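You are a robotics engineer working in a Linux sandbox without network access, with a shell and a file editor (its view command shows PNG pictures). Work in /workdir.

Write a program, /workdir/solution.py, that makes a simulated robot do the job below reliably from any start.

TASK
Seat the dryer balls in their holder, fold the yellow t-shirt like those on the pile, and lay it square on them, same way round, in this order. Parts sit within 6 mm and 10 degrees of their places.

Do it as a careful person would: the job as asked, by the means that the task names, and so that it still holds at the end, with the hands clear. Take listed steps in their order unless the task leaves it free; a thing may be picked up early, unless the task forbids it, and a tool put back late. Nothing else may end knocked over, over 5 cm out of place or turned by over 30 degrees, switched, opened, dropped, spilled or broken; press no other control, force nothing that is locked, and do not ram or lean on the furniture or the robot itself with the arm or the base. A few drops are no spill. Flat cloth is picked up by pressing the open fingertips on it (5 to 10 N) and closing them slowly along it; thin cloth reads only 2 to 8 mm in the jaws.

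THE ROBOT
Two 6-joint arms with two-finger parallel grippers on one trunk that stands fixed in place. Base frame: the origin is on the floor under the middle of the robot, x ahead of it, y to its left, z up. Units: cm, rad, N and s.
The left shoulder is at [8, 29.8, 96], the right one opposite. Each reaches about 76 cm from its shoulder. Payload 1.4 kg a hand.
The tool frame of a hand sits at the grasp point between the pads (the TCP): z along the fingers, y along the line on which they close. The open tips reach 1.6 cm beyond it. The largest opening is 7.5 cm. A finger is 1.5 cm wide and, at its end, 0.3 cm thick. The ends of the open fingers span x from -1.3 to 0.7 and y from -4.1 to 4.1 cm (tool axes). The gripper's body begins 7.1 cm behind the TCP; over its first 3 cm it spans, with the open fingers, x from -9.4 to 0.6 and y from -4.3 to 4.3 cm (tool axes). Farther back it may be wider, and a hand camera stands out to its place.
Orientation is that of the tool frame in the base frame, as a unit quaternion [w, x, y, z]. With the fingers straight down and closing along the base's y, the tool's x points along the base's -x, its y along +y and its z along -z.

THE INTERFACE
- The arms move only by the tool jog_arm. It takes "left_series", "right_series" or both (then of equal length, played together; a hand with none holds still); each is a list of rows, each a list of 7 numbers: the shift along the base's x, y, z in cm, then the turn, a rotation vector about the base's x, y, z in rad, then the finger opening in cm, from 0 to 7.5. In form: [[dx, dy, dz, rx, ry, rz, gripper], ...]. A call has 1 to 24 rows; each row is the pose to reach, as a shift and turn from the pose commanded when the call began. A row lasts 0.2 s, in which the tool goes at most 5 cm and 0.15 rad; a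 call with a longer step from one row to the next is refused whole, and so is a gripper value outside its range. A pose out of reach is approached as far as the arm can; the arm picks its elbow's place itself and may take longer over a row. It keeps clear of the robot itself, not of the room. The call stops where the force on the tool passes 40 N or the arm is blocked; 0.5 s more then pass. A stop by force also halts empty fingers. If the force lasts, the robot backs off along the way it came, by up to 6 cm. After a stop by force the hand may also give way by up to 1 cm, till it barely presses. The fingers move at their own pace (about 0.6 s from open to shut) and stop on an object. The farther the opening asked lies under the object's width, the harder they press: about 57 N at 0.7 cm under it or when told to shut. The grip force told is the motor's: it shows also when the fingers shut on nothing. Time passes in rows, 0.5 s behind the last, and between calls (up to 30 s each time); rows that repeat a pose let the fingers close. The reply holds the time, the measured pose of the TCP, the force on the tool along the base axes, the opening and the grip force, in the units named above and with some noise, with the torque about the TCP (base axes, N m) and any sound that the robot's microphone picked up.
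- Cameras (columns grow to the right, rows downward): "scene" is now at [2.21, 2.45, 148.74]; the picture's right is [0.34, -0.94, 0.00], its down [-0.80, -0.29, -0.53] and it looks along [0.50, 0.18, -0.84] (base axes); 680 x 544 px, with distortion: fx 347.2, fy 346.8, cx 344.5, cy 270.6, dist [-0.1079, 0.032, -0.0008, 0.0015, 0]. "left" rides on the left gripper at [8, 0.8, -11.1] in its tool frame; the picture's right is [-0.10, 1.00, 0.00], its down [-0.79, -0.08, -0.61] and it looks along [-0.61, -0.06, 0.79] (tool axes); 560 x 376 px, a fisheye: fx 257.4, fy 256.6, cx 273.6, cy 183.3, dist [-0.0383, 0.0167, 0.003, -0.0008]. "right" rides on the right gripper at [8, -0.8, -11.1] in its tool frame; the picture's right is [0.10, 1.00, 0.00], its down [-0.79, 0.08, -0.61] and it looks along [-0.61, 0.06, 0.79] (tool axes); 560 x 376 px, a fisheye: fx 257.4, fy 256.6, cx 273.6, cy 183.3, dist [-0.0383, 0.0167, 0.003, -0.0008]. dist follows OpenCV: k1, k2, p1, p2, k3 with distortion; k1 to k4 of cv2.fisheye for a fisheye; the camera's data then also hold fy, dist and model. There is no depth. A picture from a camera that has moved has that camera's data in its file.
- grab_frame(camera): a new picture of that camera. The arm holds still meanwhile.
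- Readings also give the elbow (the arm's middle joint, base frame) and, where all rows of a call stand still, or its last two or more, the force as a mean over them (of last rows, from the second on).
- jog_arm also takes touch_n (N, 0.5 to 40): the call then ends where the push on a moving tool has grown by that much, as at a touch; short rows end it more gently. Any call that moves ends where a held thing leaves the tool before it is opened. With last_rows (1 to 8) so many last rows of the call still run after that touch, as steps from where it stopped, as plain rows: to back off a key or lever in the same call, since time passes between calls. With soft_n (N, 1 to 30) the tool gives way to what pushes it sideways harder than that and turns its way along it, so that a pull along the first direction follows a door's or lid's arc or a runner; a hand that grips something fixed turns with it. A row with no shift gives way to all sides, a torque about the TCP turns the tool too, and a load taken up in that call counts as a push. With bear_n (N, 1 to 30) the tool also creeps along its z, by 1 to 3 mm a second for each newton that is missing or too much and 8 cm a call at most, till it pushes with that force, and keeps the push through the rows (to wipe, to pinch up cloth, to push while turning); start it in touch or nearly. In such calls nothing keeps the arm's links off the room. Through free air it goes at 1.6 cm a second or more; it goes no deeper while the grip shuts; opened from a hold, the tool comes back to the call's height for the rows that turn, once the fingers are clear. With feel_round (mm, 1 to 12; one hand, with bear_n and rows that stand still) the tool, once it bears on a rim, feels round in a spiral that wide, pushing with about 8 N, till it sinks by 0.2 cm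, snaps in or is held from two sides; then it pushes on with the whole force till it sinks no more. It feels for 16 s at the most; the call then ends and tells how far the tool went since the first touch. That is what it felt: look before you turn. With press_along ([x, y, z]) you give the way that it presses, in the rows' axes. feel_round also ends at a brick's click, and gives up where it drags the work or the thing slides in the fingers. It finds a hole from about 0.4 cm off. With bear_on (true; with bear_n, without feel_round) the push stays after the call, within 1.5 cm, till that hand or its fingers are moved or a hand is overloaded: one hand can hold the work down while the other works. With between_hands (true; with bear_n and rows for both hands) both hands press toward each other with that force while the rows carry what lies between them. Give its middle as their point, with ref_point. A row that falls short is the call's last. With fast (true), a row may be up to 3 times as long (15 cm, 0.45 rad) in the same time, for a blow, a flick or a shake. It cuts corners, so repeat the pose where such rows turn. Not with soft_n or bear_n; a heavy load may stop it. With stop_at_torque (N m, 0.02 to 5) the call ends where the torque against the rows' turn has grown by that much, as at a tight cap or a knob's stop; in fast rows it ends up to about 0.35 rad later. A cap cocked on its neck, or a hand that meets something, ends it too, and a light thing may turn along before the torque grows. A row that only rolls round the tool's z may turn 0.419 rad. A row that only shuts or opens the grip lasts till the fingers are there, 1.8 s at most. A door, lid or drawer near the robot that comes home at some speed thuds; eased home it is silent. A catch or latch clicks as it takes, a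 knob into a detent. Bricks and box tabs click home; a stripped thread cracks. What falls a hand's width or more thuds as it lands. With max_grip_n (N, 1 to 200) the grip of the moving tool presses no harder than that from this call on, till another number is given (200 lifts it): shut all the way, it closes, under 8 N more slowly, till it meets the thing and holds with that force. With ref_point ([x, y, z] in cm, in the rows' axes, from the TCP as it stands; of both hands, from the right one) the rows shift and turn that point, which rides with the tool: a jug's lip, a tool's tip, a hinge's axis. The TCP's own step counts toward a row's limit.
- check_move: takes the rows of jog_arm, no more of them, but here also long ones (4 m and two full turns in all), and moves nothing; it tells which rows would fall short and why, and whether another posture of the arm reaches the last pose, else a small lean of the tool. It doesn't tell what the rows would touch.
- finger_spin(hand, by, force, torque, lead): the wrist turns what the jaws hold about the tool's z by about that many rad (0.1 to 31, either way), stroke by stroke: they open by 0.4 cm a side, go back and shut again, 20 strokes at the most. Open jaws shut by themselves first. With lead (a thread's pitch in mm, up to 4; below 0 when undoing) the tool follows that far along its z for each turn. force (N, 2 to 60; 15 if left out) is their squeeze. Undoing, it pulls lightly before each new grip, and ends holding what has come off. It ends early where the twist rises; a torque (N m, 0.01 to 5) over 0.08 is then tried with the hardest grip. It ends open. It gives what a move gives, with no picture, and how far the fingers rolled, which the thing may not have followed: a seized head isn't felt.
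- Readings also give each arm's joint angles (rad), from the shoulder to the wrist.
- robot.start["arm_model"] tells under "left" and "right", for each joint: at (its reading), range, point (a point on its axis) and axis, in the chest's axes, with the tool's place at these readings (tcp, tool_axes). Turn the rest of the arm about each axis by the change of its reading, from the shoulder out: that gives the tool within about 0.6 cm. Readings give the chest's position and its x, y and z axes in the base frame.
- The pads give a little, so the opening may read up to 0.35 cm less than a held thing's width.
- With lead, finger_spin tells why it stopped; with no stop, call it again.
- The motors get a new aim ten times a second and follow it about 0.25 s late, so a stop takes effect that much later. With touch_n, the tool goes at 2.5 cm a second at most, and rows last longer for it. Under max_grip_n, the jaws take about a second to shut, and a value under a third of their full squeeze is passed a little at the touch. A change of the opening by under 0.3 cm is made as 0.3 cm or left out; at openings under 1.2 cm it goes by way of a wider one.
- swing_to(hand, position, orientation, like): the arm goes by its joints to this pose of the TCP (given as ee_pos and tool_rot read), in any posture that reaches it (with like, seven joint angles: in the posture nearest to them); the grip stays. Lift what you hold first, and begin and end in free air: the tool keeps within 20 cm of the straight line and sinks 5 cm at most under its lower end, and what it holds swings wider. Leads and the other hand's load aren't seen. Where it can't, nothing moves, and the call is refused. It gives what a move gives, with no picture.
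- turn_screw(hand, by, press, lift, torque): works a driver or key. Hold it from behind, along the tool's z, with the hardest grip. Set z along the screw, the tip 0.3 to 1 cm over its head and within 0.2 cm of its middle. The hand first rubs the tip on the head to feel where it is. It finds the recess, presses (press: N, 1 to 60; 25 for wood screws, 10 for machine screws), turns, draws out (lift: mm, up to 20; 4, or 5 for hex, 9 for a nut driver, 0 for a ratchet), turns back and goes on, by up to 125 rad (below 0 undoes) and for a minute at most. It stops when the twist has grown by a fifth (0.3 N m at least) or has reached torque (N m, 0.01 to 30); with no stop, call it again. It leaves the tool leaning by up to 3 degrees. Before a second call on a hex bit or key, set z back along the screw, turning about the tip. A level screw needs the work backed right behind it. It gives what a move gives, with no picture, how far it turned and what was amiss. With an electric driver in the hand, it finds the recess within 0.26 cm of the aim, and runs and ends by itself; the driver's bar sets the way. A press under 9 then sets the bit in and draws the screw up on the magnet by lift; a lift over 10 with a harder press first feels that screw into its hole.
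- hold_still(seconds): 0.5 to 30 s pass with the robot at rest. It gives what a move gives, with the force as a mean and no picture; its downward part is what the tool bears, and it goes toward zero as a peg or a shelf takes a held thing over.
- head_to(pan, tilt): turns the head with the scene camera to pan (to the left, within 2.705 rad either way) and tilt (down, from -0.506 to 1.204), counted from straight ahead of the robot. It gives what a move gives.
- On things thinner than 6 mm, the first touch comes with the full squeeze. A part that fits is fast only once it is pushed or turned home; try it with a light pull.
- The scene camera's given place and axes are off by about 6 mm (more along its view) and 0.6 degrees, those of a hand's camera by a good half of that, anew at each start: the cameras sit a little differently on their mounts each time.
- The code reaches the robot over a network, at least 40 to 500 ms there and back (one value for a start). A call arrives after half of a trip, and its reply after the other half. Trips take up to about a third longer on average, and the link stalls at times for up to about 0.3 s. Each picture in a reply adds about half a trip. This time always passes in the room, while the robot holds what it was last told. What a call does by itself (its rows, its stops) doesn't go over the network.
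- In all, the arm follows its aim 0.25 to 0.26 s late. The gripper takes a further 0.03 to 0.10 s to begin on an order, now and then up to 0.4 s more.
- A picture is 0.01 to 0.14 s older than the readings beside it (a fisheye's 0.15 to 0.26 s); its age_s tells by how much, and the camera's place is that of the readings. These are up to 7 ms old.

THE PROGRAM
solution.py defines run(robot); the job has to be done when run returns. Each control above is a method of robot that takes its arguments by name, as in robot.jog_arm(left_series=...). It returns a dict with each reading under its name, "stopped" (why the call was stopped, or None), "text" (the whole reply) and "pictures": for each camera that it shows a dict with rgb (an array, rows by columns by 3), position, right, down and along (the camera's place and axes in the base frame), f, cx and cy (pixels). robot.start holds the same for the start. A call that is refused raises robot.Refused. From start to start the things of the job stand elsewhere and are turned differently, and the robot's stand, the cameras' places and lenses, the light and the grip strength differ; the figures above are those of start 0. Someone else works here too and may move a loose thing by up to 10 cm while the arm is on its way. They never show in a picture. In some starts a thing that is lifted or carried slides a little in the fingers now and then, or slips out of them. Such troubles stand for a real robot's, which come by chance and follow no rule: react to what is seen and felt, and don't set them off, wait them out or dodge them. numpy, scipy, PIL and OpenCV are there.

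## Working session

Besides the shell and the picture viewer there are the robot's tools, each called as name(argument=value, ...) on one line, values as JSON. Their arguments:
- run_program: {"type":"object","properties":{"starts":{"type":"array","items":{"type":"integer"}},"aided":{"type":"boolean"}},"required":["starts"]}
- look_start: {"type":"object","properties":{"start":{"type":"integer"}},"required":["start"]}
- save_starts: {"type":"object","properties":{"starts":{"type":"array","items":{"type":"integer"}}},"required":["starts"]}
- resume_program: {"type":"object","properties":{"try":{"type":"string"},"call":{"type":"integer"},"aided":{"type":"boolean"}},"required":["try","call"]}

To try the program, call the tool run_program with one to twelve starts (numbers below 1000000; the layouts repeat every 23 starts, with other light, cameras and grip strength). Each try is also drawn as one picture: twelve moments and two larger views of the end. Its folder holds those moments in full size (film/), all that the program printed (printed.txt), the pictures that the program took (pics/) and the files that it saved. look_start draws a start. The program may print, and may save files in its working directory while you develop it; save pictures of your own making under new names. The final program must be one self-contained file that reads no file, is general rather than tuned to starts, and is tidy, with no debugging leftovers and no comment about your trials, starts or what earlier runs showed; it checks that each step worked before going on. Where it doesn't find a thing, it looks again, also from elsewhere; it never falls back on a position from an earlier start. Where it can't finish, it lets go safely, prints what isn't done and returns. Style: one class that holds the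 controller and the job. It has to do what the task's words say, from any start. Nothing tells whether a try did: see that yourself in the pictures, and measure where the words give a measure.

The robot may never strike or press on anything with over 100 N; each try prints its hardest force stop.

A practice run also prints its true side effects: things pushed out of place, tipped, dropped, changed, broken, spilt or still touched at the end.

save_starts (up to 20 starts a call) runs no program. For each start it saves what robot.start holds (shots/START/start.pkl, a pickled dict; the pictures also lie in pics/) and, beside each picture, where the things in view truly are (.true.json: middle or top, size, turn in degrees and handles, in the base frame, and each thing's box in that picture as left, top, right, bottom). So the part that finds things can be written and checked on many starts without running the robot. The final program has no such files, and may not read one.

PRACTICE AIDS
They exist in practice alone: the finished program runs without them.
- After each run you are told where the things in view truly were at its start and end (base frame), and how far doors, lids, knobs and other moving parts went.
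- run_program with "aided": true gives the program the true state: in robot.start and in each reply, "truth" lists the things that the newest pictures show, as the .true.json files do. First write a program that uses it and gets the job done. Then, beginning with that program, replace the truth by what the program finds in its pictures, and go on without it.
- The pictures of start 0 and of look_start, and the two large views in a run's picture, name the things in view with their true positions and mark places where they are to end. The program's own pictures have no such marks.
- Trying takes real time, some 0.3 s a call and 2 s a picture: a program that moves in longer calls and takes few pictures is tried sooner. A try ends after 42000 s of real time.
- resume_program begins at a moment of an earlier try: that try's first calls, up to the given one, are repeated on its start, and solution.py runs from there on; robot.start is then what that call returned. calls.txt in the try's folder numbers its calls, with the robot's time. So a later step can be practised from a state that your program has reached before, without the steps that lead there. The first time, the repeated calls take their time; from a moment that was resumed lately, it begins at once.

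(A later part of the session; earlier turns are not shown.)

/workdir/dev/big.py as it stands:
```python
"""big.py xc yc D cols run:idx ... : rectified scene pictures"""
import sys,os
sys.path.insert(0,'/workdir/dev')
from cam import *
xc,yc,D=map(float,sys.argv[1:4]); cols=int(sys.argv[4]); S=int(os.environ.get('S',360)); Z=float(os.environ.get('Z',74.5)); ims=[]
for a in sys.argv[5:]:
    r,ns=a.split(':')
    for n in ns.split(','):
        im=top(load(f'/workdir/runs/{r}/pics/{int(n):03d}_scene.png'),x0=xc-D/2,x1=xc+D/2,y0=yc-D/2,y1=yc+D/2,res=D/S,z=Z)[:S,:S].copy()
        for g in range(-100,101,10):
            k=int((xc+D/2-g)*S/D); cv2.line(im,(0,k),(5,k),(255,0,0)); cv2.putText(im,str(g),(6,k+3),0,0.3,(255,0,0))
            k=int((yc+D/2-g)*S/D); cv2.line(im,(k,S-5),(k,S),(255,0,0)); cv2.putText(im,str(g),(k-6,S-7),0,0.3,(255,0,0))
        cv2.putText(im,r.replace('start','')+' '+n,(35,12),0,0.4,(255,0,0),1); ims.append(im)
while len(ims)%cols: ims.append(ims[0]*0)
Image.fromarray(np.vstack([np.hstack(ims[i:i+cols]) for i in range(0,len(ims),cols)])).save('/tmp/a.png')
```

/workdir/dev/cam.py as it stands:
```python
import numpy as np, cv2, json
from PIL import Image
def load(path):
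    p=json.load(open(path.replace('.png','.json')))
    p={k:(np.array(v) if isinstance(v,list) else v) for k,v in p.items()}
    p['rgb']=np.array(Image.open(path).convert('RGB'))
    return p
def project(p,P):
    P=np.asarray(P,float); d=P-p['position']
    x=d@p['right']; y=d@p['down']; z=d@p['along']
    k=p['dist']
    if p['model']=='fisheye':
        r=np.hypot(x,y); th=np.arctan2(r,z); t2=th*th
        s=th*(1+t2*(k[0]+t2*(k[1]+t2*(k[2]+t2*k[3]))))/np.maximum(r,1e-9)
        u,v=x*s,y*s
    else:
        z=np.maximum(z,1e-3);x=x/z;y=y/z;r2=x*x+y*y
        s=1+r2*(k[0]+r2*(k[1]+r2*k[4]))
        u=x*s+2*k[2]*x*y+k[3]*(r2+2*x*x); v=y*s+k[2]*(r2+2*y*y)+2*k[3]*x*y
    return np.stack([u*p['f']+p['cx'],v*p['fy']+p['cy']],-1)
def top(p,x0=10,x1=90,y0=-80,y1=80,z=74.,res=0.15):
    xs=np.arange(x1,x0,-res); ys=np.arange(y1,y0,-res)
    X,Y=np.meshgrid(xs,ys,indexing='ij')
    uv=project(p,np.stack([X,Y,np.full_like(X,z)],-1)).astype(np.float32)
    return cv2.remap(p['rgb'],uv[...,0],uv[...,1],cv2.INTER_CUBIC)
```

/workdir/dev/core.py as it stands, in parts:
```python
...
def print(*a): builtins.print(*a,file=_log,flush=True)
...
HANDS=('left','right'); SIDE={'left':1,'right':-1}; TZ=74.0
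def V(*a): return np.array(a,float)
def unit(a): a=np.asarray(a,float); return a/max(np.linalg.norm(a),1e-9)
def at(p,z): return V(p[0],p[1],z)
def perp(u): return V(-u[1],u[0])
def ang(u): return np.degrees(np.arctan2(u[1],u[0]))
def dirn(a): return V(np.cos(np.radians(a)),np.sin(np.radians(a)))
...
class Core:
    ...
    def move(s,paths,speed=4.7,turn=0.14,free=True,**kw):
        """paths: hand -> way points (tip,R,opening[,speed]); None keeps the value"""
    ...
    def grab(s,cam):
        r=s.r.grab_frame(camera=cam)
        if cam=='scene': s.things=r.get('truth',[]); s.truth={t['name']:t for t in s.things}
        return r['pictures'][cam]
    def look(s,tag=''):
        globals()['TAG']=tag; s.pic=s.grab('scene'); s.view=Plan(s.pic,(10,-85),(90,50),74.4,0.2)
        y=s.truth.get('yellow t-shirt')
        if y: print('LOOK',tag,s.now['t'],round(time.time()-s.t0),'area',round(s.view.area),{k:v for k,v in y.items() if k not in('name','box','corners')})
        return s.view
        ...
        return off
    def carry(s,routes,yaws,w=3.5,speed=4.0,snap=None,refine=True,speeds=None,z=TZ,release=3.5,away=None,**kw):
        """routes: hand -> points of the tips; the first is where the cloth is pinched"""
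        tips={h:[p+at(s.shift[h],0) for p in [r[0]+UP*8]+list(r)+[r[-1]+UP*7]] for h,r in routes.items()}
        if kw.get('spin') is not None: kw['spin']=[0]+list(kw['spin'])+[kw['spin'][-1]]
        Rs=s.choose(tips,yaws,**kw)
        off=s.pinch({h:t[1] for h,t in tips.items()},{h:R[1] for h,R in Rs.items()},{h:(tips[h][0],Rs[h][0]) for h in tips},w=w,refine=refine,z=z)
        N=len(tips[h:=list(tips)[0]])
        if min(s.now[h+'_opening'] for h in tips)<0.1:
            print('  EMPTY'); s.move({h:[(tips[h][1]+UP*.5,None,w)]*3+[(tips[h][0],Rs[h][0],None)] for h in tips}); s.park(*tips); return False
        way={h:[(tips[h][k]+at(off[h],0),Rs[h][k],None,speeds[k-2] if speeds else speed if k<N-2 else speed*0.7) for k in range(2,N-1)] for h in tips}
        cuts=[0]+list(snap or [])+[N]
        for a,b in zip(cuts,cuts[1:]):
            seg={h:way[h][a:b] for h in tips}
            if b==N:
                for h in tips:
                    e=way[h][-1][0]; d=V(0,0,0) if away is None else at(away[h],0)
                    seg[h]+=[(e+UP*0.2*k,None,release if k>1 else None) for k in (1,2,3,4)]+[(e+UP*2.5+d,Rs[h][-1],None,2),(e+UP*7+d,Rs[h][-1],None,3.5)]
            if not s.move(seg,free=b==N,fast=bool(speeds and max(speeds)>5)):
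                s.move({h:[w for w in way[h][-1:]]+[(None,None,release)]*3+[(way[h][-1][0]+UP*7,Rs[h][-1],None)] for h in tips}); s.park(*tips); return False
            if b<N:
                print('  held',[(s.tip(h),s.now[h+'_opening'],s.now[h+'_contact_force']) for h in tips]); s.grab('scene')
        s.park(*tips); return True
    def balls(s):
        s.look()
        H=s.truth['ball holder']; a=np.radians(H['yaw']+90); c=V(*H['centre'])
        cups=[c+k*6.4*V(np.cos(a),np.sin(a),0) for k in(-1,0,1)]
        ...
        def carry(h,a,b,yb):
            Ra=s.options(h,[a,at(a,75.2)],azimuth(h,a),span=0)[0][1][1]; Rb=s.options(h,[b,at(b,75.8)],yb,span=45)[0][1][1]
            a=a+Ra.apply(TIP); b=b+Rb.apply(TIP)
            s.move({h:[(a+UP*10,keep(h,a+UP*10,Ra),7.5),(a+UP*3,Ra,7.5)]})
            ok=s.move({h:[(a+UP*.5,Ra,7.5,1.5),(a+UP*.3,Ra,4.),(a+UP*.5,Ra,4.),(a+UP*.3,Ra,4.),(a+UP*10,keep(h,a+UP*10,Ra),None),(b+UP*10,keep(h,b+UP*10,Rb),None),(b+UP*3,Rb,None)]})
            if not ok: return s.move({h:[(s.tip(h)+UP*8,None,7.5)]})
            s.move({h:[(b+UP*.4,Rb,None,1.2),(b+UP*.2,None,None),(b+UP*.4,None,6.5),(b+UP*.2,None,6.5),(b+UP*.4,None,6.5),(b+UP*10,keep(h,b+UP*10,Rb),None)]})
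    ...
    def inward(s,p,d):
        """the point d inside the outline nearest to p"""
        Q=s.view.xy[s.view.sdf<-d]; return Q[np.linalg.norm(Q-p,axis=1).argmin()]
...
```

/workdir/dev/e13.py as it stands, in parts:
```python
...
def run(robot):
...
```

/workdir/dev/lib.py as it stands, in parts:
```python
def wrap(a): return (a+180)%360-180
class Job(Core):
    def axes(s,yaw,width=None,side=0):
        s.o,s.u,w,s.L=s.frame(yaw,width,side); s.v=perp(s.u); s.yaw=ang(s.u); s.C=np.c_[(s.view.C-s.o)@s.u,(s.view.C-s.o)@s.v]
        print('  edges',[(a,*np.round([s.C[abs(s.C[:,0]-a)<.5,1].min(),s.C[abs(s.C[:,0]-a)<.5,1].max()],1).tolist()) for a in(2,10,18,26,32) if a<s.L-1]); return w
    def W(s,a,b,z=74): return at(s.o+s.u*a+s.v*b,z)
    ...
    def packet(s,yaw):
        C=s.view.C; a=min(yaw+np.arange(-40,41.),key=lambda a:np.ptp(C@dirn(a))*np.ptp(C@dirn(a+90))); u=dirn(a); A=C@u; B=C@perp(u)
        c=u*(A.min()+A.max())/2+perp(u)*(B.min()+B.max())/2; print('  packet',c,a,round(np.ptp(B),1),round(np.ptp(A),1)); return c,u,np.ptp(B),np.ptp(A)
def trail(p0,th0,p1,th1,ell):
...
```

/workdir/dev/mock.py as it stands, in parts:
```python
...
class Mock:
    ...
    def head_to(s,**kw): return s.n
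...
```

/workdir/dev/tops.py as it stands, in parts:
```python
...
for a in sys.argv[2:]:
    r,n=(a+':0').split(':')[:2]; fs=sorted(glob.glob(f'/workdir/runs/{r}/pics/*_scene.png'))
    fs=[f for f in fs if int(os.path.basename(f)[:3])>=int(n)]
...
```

```bash
cd /workdir; cat > dev/sheet.py <<'EOF'
"""sheet.py xc yc D cols run[:first] ... : all scene pictures of these runs"""
import sys,glob,os,subprocess
args=[]
for a in sys.argv[5:]:
    r,*f=a.split(':'); r=os.path.basename(glob.glob(f'/workdir/runs/{r}*')[0]) if '_' not in r else r
    ns=[int(os.path.basename(p)[:3]) for p in sorted(glob.glob(f'/workdir/runs/{r}/pics/*_scene.png'))]
    if f: ns=eval('ns['+f[0].replace('..',':')+']')
    if ns: args.append(r+':'+','.join(map(str,ns)))
subprocess.run(['python3','/workdir/dev/big.py']+sys.argv[1:5]+args)
EOF
S=390 python3 dev/sheet.py 50 -3 50 4 018:1.. 019:1..; cut -c1-150 runs/018*/log.txt runs/019*/log.txt | grep -v "LOOK\|frame"
```

```text
  edges [(2, -13.6, 13.8), (10, -13.9, 13.8), (18, -14.0, 14.5), (26, -19.9, 21.0), (32, -14.2, 15.8)]
  sleeve left [28.3 19.5]
  style [(2, 0)] gap 99
  offset left [0.7 0. ] n 138 cost 0.18
  closed left 139.0 [38.  14.5 74.2] want [37.9 15.2] [-0.5, -0.4, 5.8] 0.26
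  edges [(2, -10.7, 13.5), (10, -9.8, 13.8), (18, -9.0, 14.4), (26, -8.7, 21.5), (32, -8.6, 16.2)]
  corner [0.5 9.7]
  style [(-45, 43)] gap 99
  offset left [ 1.4 -1.8] n 114 cost 0.45
  closed left 154.5 [67.9  3.8 74.9] want [67.   4.4] [1.1, 0.9, 2.8] 0.22
  edges [(2, -8.3, 13.5), (10, -9.1, 13.9), (18, -8.7, 14.7), (26, -8.3, 21.9), (32, -8.3, 16.3)]
  corner [ 0.4 12.3]
  style [(45, 43)] gap 99
  offset right [1.1 3. ] n 113 cost 0.61
  closed right 170.1 [ 69.6 -14.3  76.1] want [ 68.  -14.9] [-1.2, 0.1, 3.2] 0.32
  sleeve right [24.9 20.9]
  style [(0, 0)] gap 99
  offset right [1.7 0.1] n 121 cost 0.16
  closed right 183.6 [ 43.8 -23.7  74.2] want [ 43.7 -24.1] [-0.2, 0.3, 4.6] 0.24
  edges [(2, -9.6, 7.6), (10, -10.0, 10.2), (18, -9.6, 9.4), (26, -9.3, 8.8), (32, -9.2, 8.1)]
  edges [(2, -13.6, 13.8), (10, -13.9, 13.8), (18, -14.0, 14.5), (26, -19.9, 21.0), (32, -14.2, 15.8)]
  sleeve left [28.3 19.5]
  corner [ 0.9 12.4]
  style [(-30, 43), (40, 43)] gap 15.3
  offset left [ 2.3 -0.8] n 167 cost 0.47
  offset right [0.6 2.6] n 113 cost 0.58
  closed left 140.5 [66.3  8.  74.9] want [65.4  8.7] [0.0, -0.2, 2.1] 0.2
  closed right 140.5 [40.  18.  76.7] want [38.6 15.9] [-0.7, -0.4, 5.7] 0.2
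  held [(array([65.3,  5. , 78. ]), 0.2, [3.8, -1.6, -1.1]), (array([38.9,  8.4, 82.8]), 0.18, [2.0, 1.3, -1.1])]
  edges [(2, -8.1, 13.5), (10, -7.9, 13.7), (18, -7.5, 14.3), (26, -7.1, 21.5), (32, -7.3, 15.9)]
  sleeve right [27.1 21.1]
  corner [ 0.8 12.5]
   check: left hand would fall short: row 3, 4 (row 3: the arm would meet the other arm; short by 1.4 cm and 0.0 rad; an
   failed [(30, 43), (-40, 43)] 11.9
   check: left hand would fall short: row 3, 4 (row 3: the arm would meet the other arm; short by 1.7 cm and 0.0 rad; an
   failed [(45, 43), (-55, 43)] 12.7
```

View /tmp/a.png

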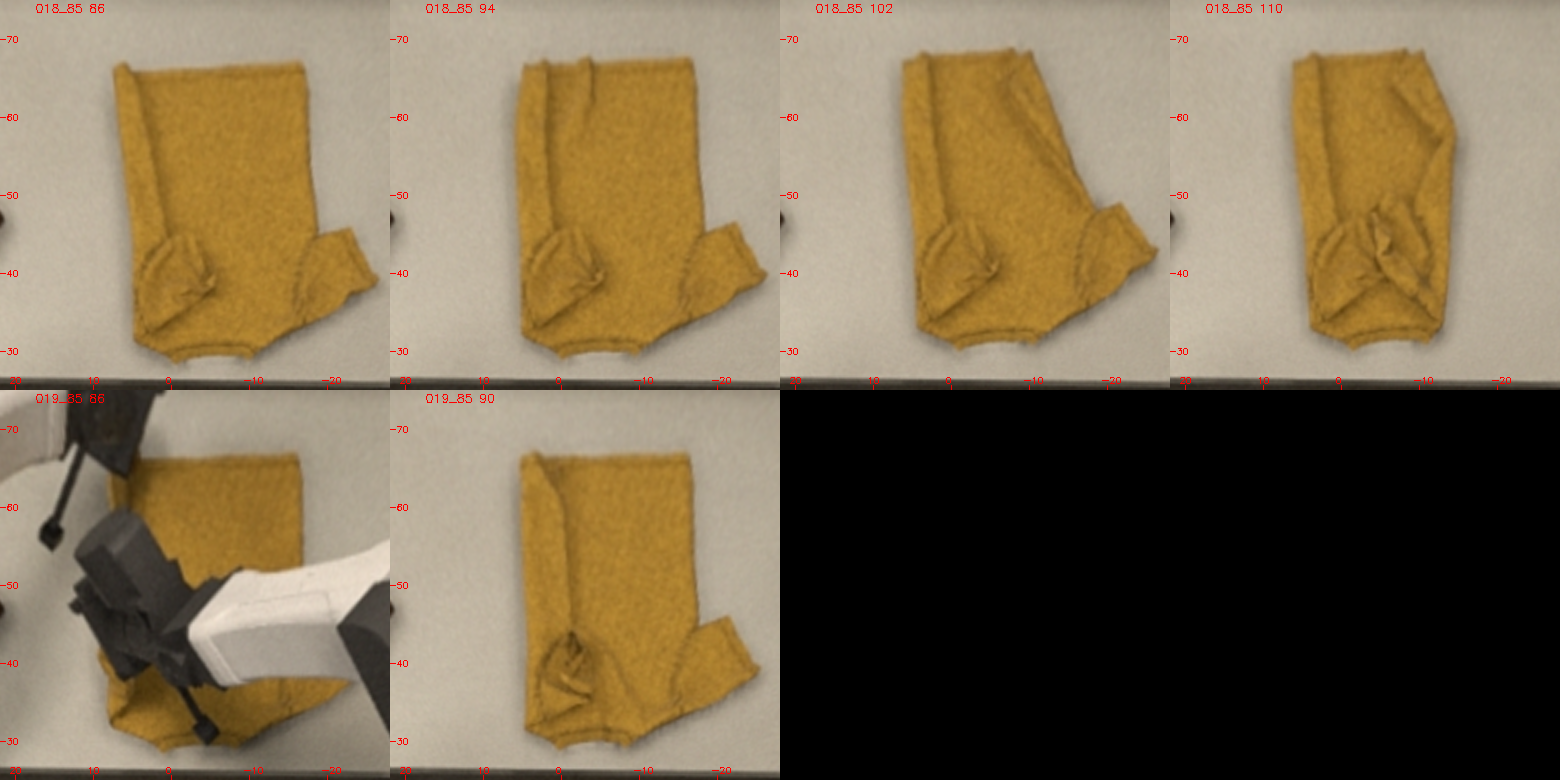

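```bash
cd /workdir; sed -n '/def run/,$p' dev/e11.py | cut -c1-260; for r in runs/016*; do echo $r $(ls $r/pics | grep scene.png | cut -c1-3 | tr '\n' ' '); grep "LOOK\|edges" $r/log.txt | cut -c1-110 | sed 's/area.*//' | tail -n +6 | tr '\n' ' '; echo; done
```

```text
def run(robot):
    b=Core(robot); b.park(); robot.head_to(pan=0.0,tilt=0.95); b.balls(); b.look('balls')
    var=START//23%6
    YC=-3; EDGE=26
    def slide(h,p,q,turn,z,force,grasp=False):
        y0=(azimuth(h,p)+azimuth(h,q))/2-turn/2; p=at(p+b.shift[h],z); q=at(q+b.shift[h],z)
        t=max((keep(h,k,orient(y))*orient(y).inv()).magnitude() for k,y in((p,y0),(q,y0+turn))); O=lambda k,y: orient(y,np.degrees(t),azimuth(h,k))
        R=O(p,y0); b.move({h:[b.via(h,p+UP*9,R),(p+UP*9,keep(h,p+UP*9,R),7.5),(p,R,7.5,2.5)]})
        if grasp: b.move({h:[(p,R,g) for g in(5,3,0,0,0)]},free=False); dz=2
        else:
            b.now=robot.jog_arm(**{h+'_series':[[0,0,0,0,0,0,7.5]]*5},bear_n=force); dz=b.tip(h)[2]-z-0.2
            b.aim[h]=(b.tip(h)-b.bias[h],b.aim[h][1])
        print('  pressed',b.tip(h),b.now[h+'_contact_force'],b.now[h+'_opening'],np.degrees(t))
        b.move({h:[(p+(q-p)*k+UP*dz,O(p+(q-p)*k,y0+turn*k),None) for k in(.25,.5,.75,1)]+([(q,None,None)]+[(q,None,7.5)]*3 if grasp else [])+[(q+UP*9,keep(h,q+UP*9,O(q,y0+turn)),None)]}); b.park(h)
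    T=var>=3
    def again(f,tag):
        for k in range(2):
            ok=f(); b.look(tag)
            if ok: break
    if T: c=b.view.P.mean(0); slide('right',c,V(44,YC),180,77.5,5); b.look('turned')
    def s1():
        oc,n=b.own(); c=b.view.P.mean(0); C=b.view.C
        nk=n+unit(c-n)*2; a=ang(n-c)-129; sl=b.inward(C[(C@dirn(a)).argmax()],1.2); print('  tips',nk,sl); k=np.linalg.norm(nk-sl)/2-9.5
        if T: return b.lay(sl,nk,YC+3,[(58,112),(65,106),(50,86),(31,75.5)],slack=k,yaws=(30,120),w=4,speed=4.7)
        return b.lay(nk,sl,YC-3,[(32,112),(27,106),(41,86),(59,75.5)],slack=k,yaws=(-60,30),w=4,speed=4.7)
    again(s1,'s1')
    def s2():
        oc,n=b.own(); o=[b.inward(p,1.0) for p in sorted(oc[2:],key=lambda p:-p[1])]
        return b.lay(*o,YC,[(53,107),(60,102),(47,85),(31,75.3)] if T else [(33,107),(27,102),(39,85),(55,75.3)],slack=np.linalg.norm(o[0]-o[1])/2-19.5,yaws=(-45,45),speed=4.5)
    again(s2,'sleeves')
    def s3():
        o,u,W,L=b.frame(180*T); C=b.view.C; C=C[(C-o)@u<9]
        pts=sorted([b.inward(C[(C@(-u+sg*perp(u))).argmax()],1.1) for sg in (1,-1)],key=lambda p:-p[1])
        return b.lay(*pts,YC,[(36,114),(25,113),(35,104),(52,85),(64,75.3)] if T else [(56,114),(70.5,113),(59,104),(41,85),(28,75.3)],slack=-0.3,yaws=(-75,75),speed=4.5,away={h:V(1.5*(2*T-1),0) for h in HANDS})
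    again(s3,'hem')
    F=8.6; yaw=180*T; o=u=v=L=None; S={h:SIDE[h]*(1-2*T) for h in HANDS}
    def axes(width=None,side=0):
        nonlocal o,u,v,yaw,L
        o,u,w,L=b.frame(yaw,width,side); v=perp(u); yaw=ang(u); return w
    W=lambda a,bb,z=74: at(o+u*a+v*bb,z)
    def sleeve(h,slope):
        C=np.c_[(b.view.C-o)@u,(b.view.C-o)@v*S[h]]; up=C[(C[:,0]>16)&(C[:,1]>14.5)]
        if len(up)<3: up=C[(C[:,0]>22)&(C[:,0]<30)]
        k=up[:,1]-slope*up[:,0]; q=up[k>k.max()-0.9].mean(0); q=b.inward(W(q[0],S[h]*q[1])[:2],0.9); q=V((q-o)@u,(q-o)@v*S[h]); print('  sleeve',h,q); return q
    Wd=axes(); q={h:sleeve(h,0) for h in HANDS}
    if q['left'][1]+q['right'][1]<38 and var!=2:
        b.carry({h:[W(q[h][0],S[h]*q[h][1]),W(q[h][0],S[h]*q[h][1],79),W(27.5,S[h]*min(q[h][1]+4,20.5),79),W(27.5,S[h]*min(q[h][1]+4,20.5),75.3)] for h in HANDS},{h:0 for h in HANDS},speed=3,span=30,away={h:V(0,1.5*SIDE[h]) for h in HANDS}); b.look('stretch');
    def side(h):
        sg=S[h]; a,e=sleeve(h,[0.6,1.3,1.3,0.6,1.3,0][var]); e1=2*F-e+[4,4,3,3.5,3.5,3.5][var]; a1=a+[2,1.5,2.5,3,1.5,4][var]; m=(e+e1)/2; r=(e-e1)/2
        route=[W(a,sg*e)]+[W(a+(a1-a)*t/180,sg*(m+r*np.cos(np.radians(t))),74.8+r*0.95*np.sin(np.radians(t))) for t in (35,80,130)]+[W(a1,sg*e1,75.9)]
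        return b.carry({h:route},{h:wrap(yaw+180*T)},speed=3.2,span=30,away={h:V(0,-1.5*SIDE[h])},spin=[Rot.from_rotvec(V(1,0,0)*SIDE[h]*np.radians(35*k)) for k in(0,0,.3,.7,1)])
    again(lambda:side('left'),'sleeveleft'); axes(Wd,-S['left']); again(lambda:side('right'),'sleeveright')
    def over(a0,a1):
        f=(a0+a1)/2; r=f-a0
        return [(a0,74)]+[(f-r*np.cos(t),74.5+abs(r)*.8*np.sin(t)) for t in np.radians([30,60,90,120,150])]+[(a1,76.8)]
    def half():
        Wd=axes(); C=np.c_[(b.view.C-o)@u,(b.view.C-o)@v]; routes={}; print('  widths',[np.ptp(C[abs(C[:,0]-a)<.5,1]).round(1) for a in(2,10,18,26,32)])
        top=C[C[:,0]>L-5]; mid=(top[:,1].min()+top[:,1].max())/2
        for h in HANDS:
            if T:
                e=S[h]*6.7; t=top[abs(top[:,1]-mid-e)<1.0,0].max()-1.0; routes[h]=[W(a,e+mid*(1-k/6),z) for k,(a,z) in enumerate(over(t,L-t+0.5))]
            else:
                e=S[h]*min(Wd/2-1.8,7.5); t=C[abs(C[:,1]-e)<1.0,0].min()+0.9; routes[h]=[W(a,e+mid*k/6,z) for k,(a,z) in enumerate(over(t,L-5.5))]
        return b.carry(routes,{'left':-80,'right':80},span=30,lean=25,speed=3.5,refine=False,w=4,away={h:V(2,0) for h in HANDS})
    again(half,'half')
    def packet(yaw):
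        C=b.view.C; a=min(yaw+np.arange(-40,41.),key=lambda a:np.ptp(C@dirn(a))*np.ptp(C@dirn(a+90))); u=dirn(a); A=C@u; B=C@perp(u)
        c=u*(A.min()+A.max())/2+perp(u)*(B.min()+B.max())/2; print('  packet',c,a,round(np.ptp(B),1),round(np.ptp(A),1)); return c,u,np.ptp(B),np.ptp(A)
    c,u,Wd,L=packet(0); v=perp(u); yaw=ang(u); h='right'
    PC=V(47.6,-49.7); ph=-25; d=dirn(ph); dv=perp(d)
    if var<4:
        t=[35,10,35,35][var]; w=5; E=c-u*L/2+b.shift[h]; R=orient(yaw+90,t,yaw); sn,cs=np.sin(np.radians(t)),np.cos(np.radians(t))
        if ik(h,at(E+u*2,74),R)[0]<0.05: R=keep(h,at(E+u*2,74),R)
        p=at(E+u*(w/2*cs-1.2),74+w/2*sn); K=lambda p,R:(p,keep(h,p,R),None)
        b.move({h:[b.via(h,p+UP*9,R),(p+UP*9,keep(h,p+UP*9,R),w),(p+UP*3,R,w,3)]}); b.grab(h); q=at(E+u*1.8,73.9)
        b.move({h:[(p+UP*.3,R,w,1.2),(p-UP*.2,R,w)]+[(p+(q-p)*k-UP*.2,R,g) for k,g in((.3,w),(.55,3.8),(.8,2.6),(1,1.4),(1,0),(1,0),(1,0))]},free=False)
        print('  closed',b.tip(h),q,b.now[h+'_contact_force'],b.now[h+'_opening'])
        H=L-1.0; top=78.2; y1=ph+(90 if T else -90); m=V(40,-28)
        b.move({h:[K(at(q[:2]+u*2,81),R),K(at(q[:2]+u*7,74+H-3),orient(yaw+90,15,yaw)),K(at(q[:2]+u*8,top+H+4),orient(yaw+90)),K(at(m,top+H+4),orient((yaw+90+y1)/2))]},speed=3.5); b.grab('scene'); b.grab('left')
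        P=lambda s_,z:at(PC+b.shift[h]+d*(10-s_),top+z)
        b.move({h:[K(P(2,H+4),orient(y1)),K(P(-3,H+2),orient(y1))]},speed=3.5); b.grab('scene')
        e=P(10+L/2-1.8,1.3); Re=orient(y1,40,ph)
        b.move({h:[K(P(-3,H-.5),orient(y1)),K(P(2,H-1.5),orient(y1,10,ph)),K(P(8,H-5.5),orient(y1,20,ph)),K(P(13.5,6.5),orient(y1,35,ph)),K(e,Re)]+[(e+UP*.3*k,None,3.5) for k in(1,2,3)]+[(e+UP*2-at(d,0)*3,None,None),(e+UP*8-at(d,0)*5,None,None)]},speed=2.5); b
    else:
        p0=b.inward(c-u*L/2-v*Wd/2,1.1); r=V((p0-c)@u,(p0-c)@v); p1=PC+d*r[0]+dv*r[1]; th0=ang(p0-c); g=unit(PC-p1); H=2*np.linalg.norm(r)+1
        if var==4:
            route=[at(p0,74),at(p0+(c-p0)*.4,74+H*.6),at(c,78+H+2),at(p1+g*(H+2),78+H+2),at(p1+g*(H+1),78+H-1),at(p1+g*(H-5),78+H-3),at(p1+g*10,78+12.5),at(p1+g*4,78+6),at(p1,79.5)]
            b.carry({h:route},{h:wrap(th0+90)},spin=[0,0,0]+[ph-yaw]*6,span=30,speed=3,w=4,snap=[3],refine=False)
        else:
            Tr=trail(p0,th0,p1+g*12,th0+ph-yaw,10)[::2]; route=[at(p,z) for (p,_),z in zip(Tr,[74,84,90,94,94,93])]+[at(p1+g*5,85),at(p1,79.5)]
            b.carry({h:route},{h:wrap(th0+90)},spin=[t-th0 for _,t in Tr]+[ph-yaw]*2,span=30,speed=2.5,w=4,snap=[5],refine=False)
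    b.look('end'); robot.head_to(pan=-0.7,tilt=0.95); b.look('end')
runs/016_start108 000 003 004 011 018 025 032 033 042 054 065 076 085 093 101 108 116 123 126 128
LOOK  60.7 160  LOOK balls 60.7 163  LOOK turned 79.0 384  LOOK s1 102.9 676  LOOK sleeves 122.0 904  LOOK hem 144.4 1096  LOOK stretch 158.3 1238  LOOK sleeveleft 172.7 1361  LOOK sleeveright 186.9 1491  LOOK half 200.6 1618  LOOK half 219.6 1818  LOOK end 240.3 2102  LOOK end 240.3 2107  
runs/016_start131 000 003 004 011 018 025 032 033 042 054 065 076 084 092
LOOK  61.6 154  LOOK balls 61.6 156  LOOK turned 80.0 384  LOOK s1 104.3 723  LOOK sleeves 124.5 1002  LOOK hem 147.2 1199  LOOK sleeveleft 162.5 1344  LOOK sleeveright 177.4 1485  
runs/016_start16 000 003 004 011 018 025 032 033 045 057 069 078 086 094 102 108 111 114 116
LOOK  59.0 160  LOOK balls 59.0 162  LOOK s1 79.7 401  LOOK sleeves 98.5 632  LOOK hem 120.6 873  LOOK stretch 134.0 989  LOOK sleeveleft 148.9 1135  LOOK sleeveright 162.9 1264  LOOK half 181.7 1445  LOOK end 213.0 1939  LOOK end 213.0 1944  
runs/016_start39 000 003 004 011 018 025 032 033 045 057 070 082 091 099 107 114 120 123 126 128
LOOK  61.4 162  LOOK balls 61.4 165  LOOK s1 83.4 427  LOOK sleeves 103.3 636  LOOK hem 126.8 892  LOOK hem 147.2 1112  LOOK stretch 162.2 1227  LOOK sleeveleft 177.4 1350  LOOK sleeveright 191.8 1493  LOOK half 210.4 1652  LOOK end 239.2 2053  LOOK end 239.2 2059  
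runs/016_start62 000 003 004 011 017 024 031 032 044 056 068 077 085 092 098 101 104 106
LOOK  58.3 157  LOOK balls 58.3 158  LOOK s1 78.7 398  LOOK sleeves 97.7 611  LOOK hem 119.6 859  LOOK sleeveleft 134.1 984  LOOK sleeveright 147.9 1104  LOOK half 165.3 1267  LOOK end 195.9 1674  LOOK end 195.9 1679  
runs/016_start85 000 003 004 011 018 025 032 033 042 054 065 076 085 093 101 109 115 118 121 123
LOOK  58.4 161  LOOK balls 58.4 163  LOOK turned 75.7 382  LOOK s1 97.9 657  LOOK sleeves 115.8 876  LOOK hem 136.7 1069  LOOK stretch 149.3 1200  LOOK sleeveleft 162.8 1331  LOOK sleeveright 176.9 1463  LOOK half 195.2 1667  LOOK end 224.9 2060  LOOK end 224.9 2065  
```

```bash
cd /workdir; python3 - <<'EOF'
s=open('dev/core.py').read()
s=s.replace("release=3.5,away=None,**kw):","release=3.5,away=None,watch=None,**kw):")
s=s.replace("""s.now[h+'_contact_force']) for h in tips]); s.grab('scene')""","""s.now[h+'_contact_force']) for h in tips])
                if watch is None: s.grab('scene')
                else:
                    d=watch(b)
                    for h in tips: way[h][b:]=[(w[0]+d,*w[1:]) for w in way[h][b:]]""")
open('dev/core.py','w').write(s)
EOF
cat > dev/e14.py <<'EOF'
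def run(robot):
    b=Job(robot); b.shift={'left':V(0.6,-0.3),'right':V(1.4,0.7)}; b.look('strip'); b.axes(180); C=b.C; L=b.L
    top=C[C[:,0]>L-5]; mid=(top[:,1].min()+top[:,1].max())/2; low=C[(C[:,0]>6)&(C[:,0]<14)]; m0=(low[:,1].min()+low[:,1].max())/2
    D=max(0,b.o[0]-57); routes={}
    for h in HANDS:
        e=-SIDE[h]*6.7; t=top[abs(top[:,1]-mid-e)<1.0,0].max()-1.0; a1=D+L-t-1.0; f=(t+D+a1)/2; r=t+D-f; print(h,t,f,r)
        routes[h]=[b.W(t,e+mid),b.W(t+1,e+mid,78),b.W(t+D-2.2,e+mid,82)]+[b.W(f+r*np.cos(k),e+m0,74.8+r*.85*np.sin(k)) for k in np.radians([60,90,120,150])]+[b.W(a1,e+m0,76.6)]
    def watch(k):
        b.look('pulled'); P=b.view.P-b.o; A=P@b.u; B=P@b.v; hem=np.percentile(A[abs(B-m0)<4],0.5); print('  hem',hem,D); return at(b.u*np.clip(hem-D,-4,4),0)
    b.carry(routes,{'left':-80,'right':80},span=30,lean=25,speed=3.5,refine=False,w=3.5,away={h:V(2,0) for h in HANDS},snap=[2],watch=watch); b.look('half'); b.packet(0)
EOF
cat dev/core.py dev/lib.py dev/e14.py > solution.py; V=1 python3 dev/mock.py 85 | grep -v LOOK; tail -3 runs/018_start85/calls.txt
```

```text
== 85
  frame [64.2 -3.3] -178 W 27.7 L 37.3 fill 1.0
  edges [(2, -13.6, 13.8), (10, -13.9, 13.7), (18, -14.0, 14.4), (26, -19.9, 21.0), (32, -14.4, 15.8)]
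left 35.393600768228175 25.28078058825239 17.265695423572282
right 35.39867859916955 25.28078058825239 17.270773254513657
  style [(-80, 28), (80, 36)] gap 18.3
  closed left 6.0 [29.2  1.2 73.4] want [29.2  1.2] [0.0, 0.0, -0.3] 0.3
  closed right 6.0 [ 30.4 -11.2  73.4] want [ 30.4 -11.2] [0.1, -0.4, 0.1] 0.3
  held [(array([24.2,  1. , 82. ]), 0.3, [0.0, 0.0, -0.3]), (array([ 25.5, -11.4,  82. ]), 0.3, [0.1, -0.4, 0.1])]
  hem 0.2031500625289693 7.1528752435964975
UNREACH pulled left 12 (array([58.,  4., 83.]), -1)
UNREACH pulled right 11 (array([ 61., -11.,  80.]), -1)
  packet [57.  -3.1] 0.0 19.8 20.0
17.7
82 188.5 s jog_arm
83 191.7 s jog_arm
84 191.9 s grab_frame
```

resume_program(try="018_start85", call=84, aided=true)

```text
start 85: the program ran to its end; ended at 211 s after 9 calls; force stops 0; side effects: none; picture: runs/020_start85/film.png
truly, at the start (base frame, cm): ball holder middle [49.9, 32.3, 75.0], turned 148.0 degrees; dryer ball middle [36.7, 14.5, 76.3], turned 28.0 degrees; dryer ball middle [55.5, 12.7, 76.3], turned 153.0 degrees; dryer ball middle [40.9, -21.6, 76.3], turned 107.0 degrees; yellow t-shirt middle [42.9, -7.6, 76.4], its own corners (two of the hem, then the upper outer ends) [[41.5, -5.2, 74.2], [37.8, -0.2, 74.3], [40.0, 0.4, 74.4], [47.9, -12.8, 74.1]], the middle of its top edge [45.1, 4.2, 74.2], 26% lying open
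truly, at the end (base frame, cm): ball holder middle [49.9, 32.3, 75.0], turned 148.0 degrees; dryer ball middle [53.2, 37.7, 76.9], turned 112.0 degrees; dryer ball middle [49.7, 32.0, 77.1], turned -132.0 degrees; dryer ball middle [46.3, 26.8, 76.9], turned -125.0 degrees; yellow t-shirt middle [49.8, -4.2, 75.1], its own corners (two of the hem, then the upper outer ends) [[57.0, 3.3, 75.0], [53.6, -6.9, 75.2], [50.2, -5.0, 74.4], [52.1, -5.9, 75.4]], the middle of its top edge [60.2, -4.2, 74.2], 33% lying open; folded red t-shirt middle [47.6, -49.7, 77.0], turned -115.0 degrees; folded teal t-shirt middle [47.5, -50.7, 75.0], turned -118.0 degrees
```

```bash
cd /workdir; S=500 python3 dev/sheet.py 48 -3 56 3 020; cut -c1-250 runs/020*/log.txt; tail -2 runs/020*/calls.txt
```

```text
LOOK strip 191.9 2 area 673 {'centre': [49.7, -4.1, 74.7], 'top_z': 77.4, 'own_corners': [[68.4, 3.2, 75.5], [65.5, -6.1, 75.3], [44.1, -6.3, 76.6], [40.1, -5.9, 75.8]], 'lies_open': 0.6, 'neck': [32.1, -6.3, 74.2]}
  frame [68.  -3.5] -177 W 19.9 L 37.0 fill 0.96
  edges [(2, -9.6, 7.6), (10, -10.1, 10.2), (18, -9.7, 9.4), (26, -9.3, 8.8), (32, -9.2, 8.1)]
left 34.66820824999048 28.974808248071398 16.656559516302615
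right 35.89541744575854 28.974808248071398 17.883768712070676
  style [(-80, 28), (80, 36)] gap 18.3
  closed left 199.6 [34.8  0.7 74.7] want [33.6  1.8] [-1.3, 0.7, 7.1] 0.24
  closed right 199.6 [36.6 -9.2 75.8] want [ 33.8 -10.6] [-0.9, -2.5, 12.4] 0.48
  held [(array([24.8,  1.2, 81.7]), 0.24, [0.7, -0.8, 0.1]), (array([ 25.1, -11.1,  81.9]), 0.44, [1.4, 1.3, -0.7])]
LOOK pulled 201.3 110 area 415 {'centre': [38.1, -4.8, 75.7], 'top_z': 82.4, 'own_corners': [[56.8, 2.0, 75.5], [53.7, -7.1, 75.3], [32.9, -7.5, 76.4], [29.0, -6.4, 77.3]], 'lies_open': 0.55, 'neck': [23.0, -7.2, 80.2]}
  hem 11.446906199920557 10.963159514383534
LOOK half 211.2 246 area 354 {'centre': [49.8, -4.2, 75.1], 'top_z': 77.4, 'own_corners': [[57.0, 3.3, 75.0], [53.6, -6.9, 75.2], [50.2, -5.0, 74.4], [52.1, -5.9, 75.4]], 'lies_open': 0.33, 'neck': [60.2, -4.2, 74.2]}
  packet [50.2 -4.6] 5.0 22.2 19.3
92 211.2 s jog_arm
93 211.3 s grab_frame
```

View /tmp/a.png

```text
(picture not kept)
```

```bash
cd /workdir; cat > dev/e15.py <<'EOF'
RUN=int(os.getcwd().split('/')[-1][:3]) if 'start' in os.getcwd() else int(os.environ.get('RUN',21))
def run(robot):
    b=Job(robot); b.shift={'left':V(0.6,-0.3),'right':V(1.4,0.7)}; b.look('half'); c,u,Wd,L=b.packet(0); v=perp(u); yaw=ang(u); h='right'
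    robot.head_to(pan=-0.6,tilt=0.95)
    PC=V(47.6,-49.7); ph=-25; d=dirn(ph); dv=perp(d)
    p0=b.inward(c-u*L/2-v*Wd/2,1.1); r=V((p0-c)@u,(p0-c)@v); p1=PC+d*r[0]+dv*r[1]; th0=ang(p0-c); g=unit(PC-p1)
    H=[91,95][(RUN-21)%2]
    T=trail(p0,th0,p1+g*8,th0+ph-yaw,13)
    route=[at(p,z) for (p,_),z in zip(T,[74,82,86,89,H,H,H,H,H,H-1.5,H-5])]+[at(p1+g*3.5,83.5),at(p1,79.7)]
    def watch(k):
        b.look('drag'); print('   ',[(t['name'][7:11],t['centre'],t['yaw']) for t in b.things if 'folded' in t['name']]); return V(0,0,0)
    b.carry({h:route},{h:wrap(th0+90)},spin=[t-th0 for _,t in T]+[ph-yaw]*2,span=30,speed=2.5,w=4,snap=[4,6,8,10],refine=False,watch=watch)
    b.move({h:[(V(19,-58,104),None,None)]}); watch(0)
EOF
cat dev/core.py dev/lib.py dev/e15.py > solution.py; V=1 python3 dev/mock.py 85 | grep -v LOOK
```

```text
== 85
  packet [57.  -3.1] 0.0 19.8 20.0
  trail [ 76.5 -63. ] 0.19665855581743585 73.49225704298121 63.764363940461706
  style [(-45, 0)] gap 99
  closed right 5.4 [ 50.2 -10.5  73.2] want [ 50.2 -10.5] [0.1, -0.4, 0.1] 0.3
  held [(array([ 63.9, -39.2,  91. ]), 0.3, [0.1, -0.4, 0.1])]
    []
  held [(array([ 65.2, -48.9,  91. ]), 0.3, [0.1, -0.4, 0.1])]
    []
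  held [(array([ 59.9, -53.2,  91. ]), 0.3, [0.1, -0.4, 0.1])]
    []
  held [(array([ 45.7, -50.2,  86. ]), 0.3, [0.1, -0.4, 0.1])]
    []
UNREACH drag right 1 (array([ 19., -58., 106.]), np.float64(-0.03))
    []
22.1
```

```bash
cd /workdir; sed -i 's/b.move({h:\[(V(19,-58,104),None,None)\]}); watch(0)/watch(0)/' dev/e15.py; cat dev/core.py dev/lib.py dev/e15.py > solution.py
```

```text
(no output)
```

resume_program(try="020_start85", call=93, aided=true)

```text
start 85: the program ran to its end; ended at 236 s after 16 calls; force stops 0; side effects: none; picture: runs/021_start85/film.png
truly, at the start (base frame, cm): ball holder middle [49.9, 32.3, 75.0], turned 148.0 degrees; dryer ball middle [36.7, 14.5, 76.3], turned 28.0 degrees; dryer ball middle [55.5, 12.7, 76.3], turned 153.0 degrees; dryer ball middle [40.9, -21.6, 76.3], turned 107.0 degrees; yellow t-shirt middle [42.9, -7.6, 76.4], its own corners (two of the hem, then the upper outer ends) [[41.5, -5.2, 74.2], [37.8, -0.2, 74.3], [40.0, 0.4, 74.4], [47.9, -12.8, 74.1]], the middle of its top edge [45.1, 4.2, 74.2], 26% lying open
truly, at the end (base frame, cm): ball holder middle [49.9, 32.3, 75.0], turned 148.0 degrees; dryer ball middle [53.2, 37.7, 76.9], turned 112.0 degrees; dryer ball middle [49.7, 32.0, 77.1], turned -132.0 degrees; dryer ball middle [46.3, 26.8, 76.9], turned -125.0 degrees; yellow t-shirt middle [48.9, -47.3, 78.6], its own corners (two of the hem, then the upper outer ends) [[59.9, -45.4, 76.8], [50.7, -51.5, 78.9], [48.8, -47.8, 78.5], [50.6, -49.8, 79.7]], the middle of its top edge [57.2, -53.4, 77.8], 31% lying open; folded red t-shirt middle [47.6, -49.7, 77.0], turned -115.0 degrees; folded teal t-shirt middle [47.5, -50.7, 75.0], turned -118.0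 degrees
```

resume_program(try="020_start85", call=93, aided=true)

```text
start 85: the program ran to its end; ended at 236 s after 16 calls; force stops 0; side effects: none; picture: runs/022_start85/film.png
truly, at the start (base frame, cm): ball holder middle [49.9, 32.3, 75.0], turned 148.0 degrees; dryer ball middle [36.7, 14.5, 76.3], turned 28.0 degrees; dryer ball middle [55.5, 12.7, 76.3], turned 153.0 degrees; dryer ball middle [40.9, -21.6, 76.3], turned 107.0 degrees; yellow t-shirt middle [42.9, -7.6, 76.4], its own corners (two of the hem, then the upper outer ends) [[41.5, -5.2, 74.2], [37.8, -0.2, 74.3], [40.0, 0.4, 74.4], [47.9, -12.8, 74.1]], the middle of its top edge [45.1, 4.2, 74.2], 26% lying open
truly, at the end (base frame, cm): ball holder middle [49.9, 32.3, 75.0], turned 148.0 degrees; dryer ball middle [53.2, 37.7, 76.9], turned 112.0 degrees; dryer ball middle [49.7, 32.0, 77.1], turned -132.0 degrees; dryer ball middle [46.3, 26.8, 76.9], turned -125.0 degrees; yellow t-shirt middle [49.2, -48.2, 79.0], its own corners (two of the hem, then the upper outer ends) [[60.0, -47.7, 77.3], [50.8, -52.3, 80.2], [49.0, -49.1, 78.5], [51.2, -50.9, 80.4]], the middle of its top edge [56.3, -55.1, 77.7], 31% lying open; folded red t-shirt middle [47.6, -49.7, 77.0], turned -115.0 degrees; folded teal t-shirt middle [47.5, -50.7, 75.0], turned -118.0 degrees
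```

```bash
cd /workdir; S=320 Z=77 python3 dev/sheet.py 54 -38 60 5 021:-5.. 022:-5..; cut -c1-150 runs/02[12]*/log.txt | grep -v LOOK
```

```text
  packet [50.2 -4.6] 5.0 22.2 19.3
  trail [ 79.6 -57.2] 0.4455461596711814 74.00794057887866 62.19073393166717
  style [(-34, 0)] gap 99
  closed right 219.2 [ 45.4 -13.6  74.9] want [ 44.8 -14.1] [0.5, -0.8, 7.1] 0.68
  held [(array([ 62.6, -37.8,  90.1]), 0.6, [-1.5, -0.1, -1.1])]
    [('red ', [47.6, -49.7, 77.0], -115.0), ('teal', [47.5, -50.7, 75.0], -118.0)]
  held [(array([ 65.4, -46.5,  90.6]), 0.4, [-1.1, 0.5, 0.1])]
    [('red ', [47.6, -49.7, 77.0], -115.0), ('teal', [47.5, -50.7, 75.0], -118.0)]
  held [(array([ 60.5, -51.1,  90.3]), 0.38, [3.7, -1.0, -0.3])]
    [('red ', [47.6, -49.7, 77.0], -115.0), ('teal', [47.5, -50.7, 75.0], -118.0)]
  held [(array([ 45.2, -51. ,  85.8]), 0.34, [1.1, 0.6, 0.2])]
    [('red ', [47.6, -49.7, 77.0], -115.0), ('teal', [47.5, -50.7, 75.0], -118.0)]
    [('red ', [47.6, -49.7, 77.0], -115.0), ('teal', [47.5, -50.7, 75.0], -118.0)]
  packet [50.2 -4.5] 6.0 22.2 19.3
  trail [ 79.5 -57.2] 1.173917344908375 73.85970394108257 62.197263650085574
  style [(-33, 0)] gap 99
  closed right 219.2 [ 45.4 -13.7  74.9] want [ 44.8 -14.1] [0.6, -0.4, 7.1] 0.68
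  held [(array([ 62.7, -37.8,  93.9]), 0.6, [-3.6, 0.0, -1.8])]
    [('red ', [47.6, -49.7, 77.0], -115.0), ('teal', [47.5, -50.7, 75.0], -118.0)]
  held [(array([ 65.4, -46.6,  94.7]), 0.4, [-1.1, 0.4, 0.0])]
    [('red ', [47.6, -49.7, 77.0], -115.0), ('teal', [47.5, -50.7, 75.0], -118.0)]
  held [(array([ 60.4, -51.3,  94. ]), 0.38, [-2.3, 1.1, -1.7])]
    [('red ', [47.6, -49.7, 77.0], -115.0), ('teal', [47.5, -50.7, 75.0], -118.0)]
  held [(array([ 45.2, -51.1,  89.7]), 0.36, [0.7, 0.8, -0.3])]
    [('red ', [47.6, -49.7, 77.0], -115.0), ('teal', [47.5, -50.7, 75.0], -118.0)]
    [('red ', [47.6, -49.7, 77.0], -115.0), ('teal', [47.5, -50.7, 75.0], -118.0)]
```

View /tmp/a.png

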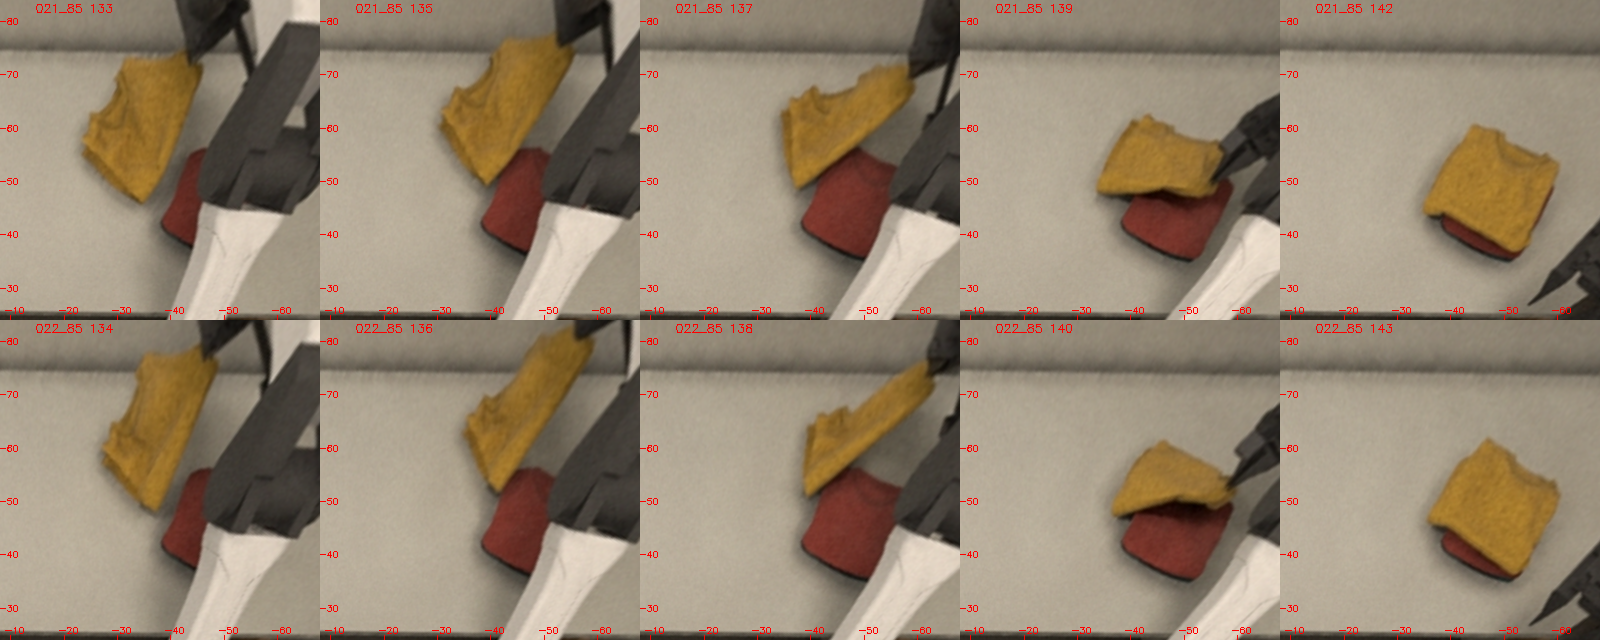

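```bash
cd /workdir; python3 - <<'EOF'
from PIL import Image
ims=[Image.open(f'runs/{r}_start85/film.png') for r in ('021','022')]
print(ims[0].size)
import os; print(os.listdir('runs/021_start85/film'))
EOF
```

```text
(1280, 1000)
['10_236s.png', '07_226s.png', '04_223s.png', '00_192s.png', '05_223s.png', '06_223s.png', '02_211s.png', '03_212s.png', '08_228s.png', '01_207s.png', '09_230s.png', '11_236s.png']
```

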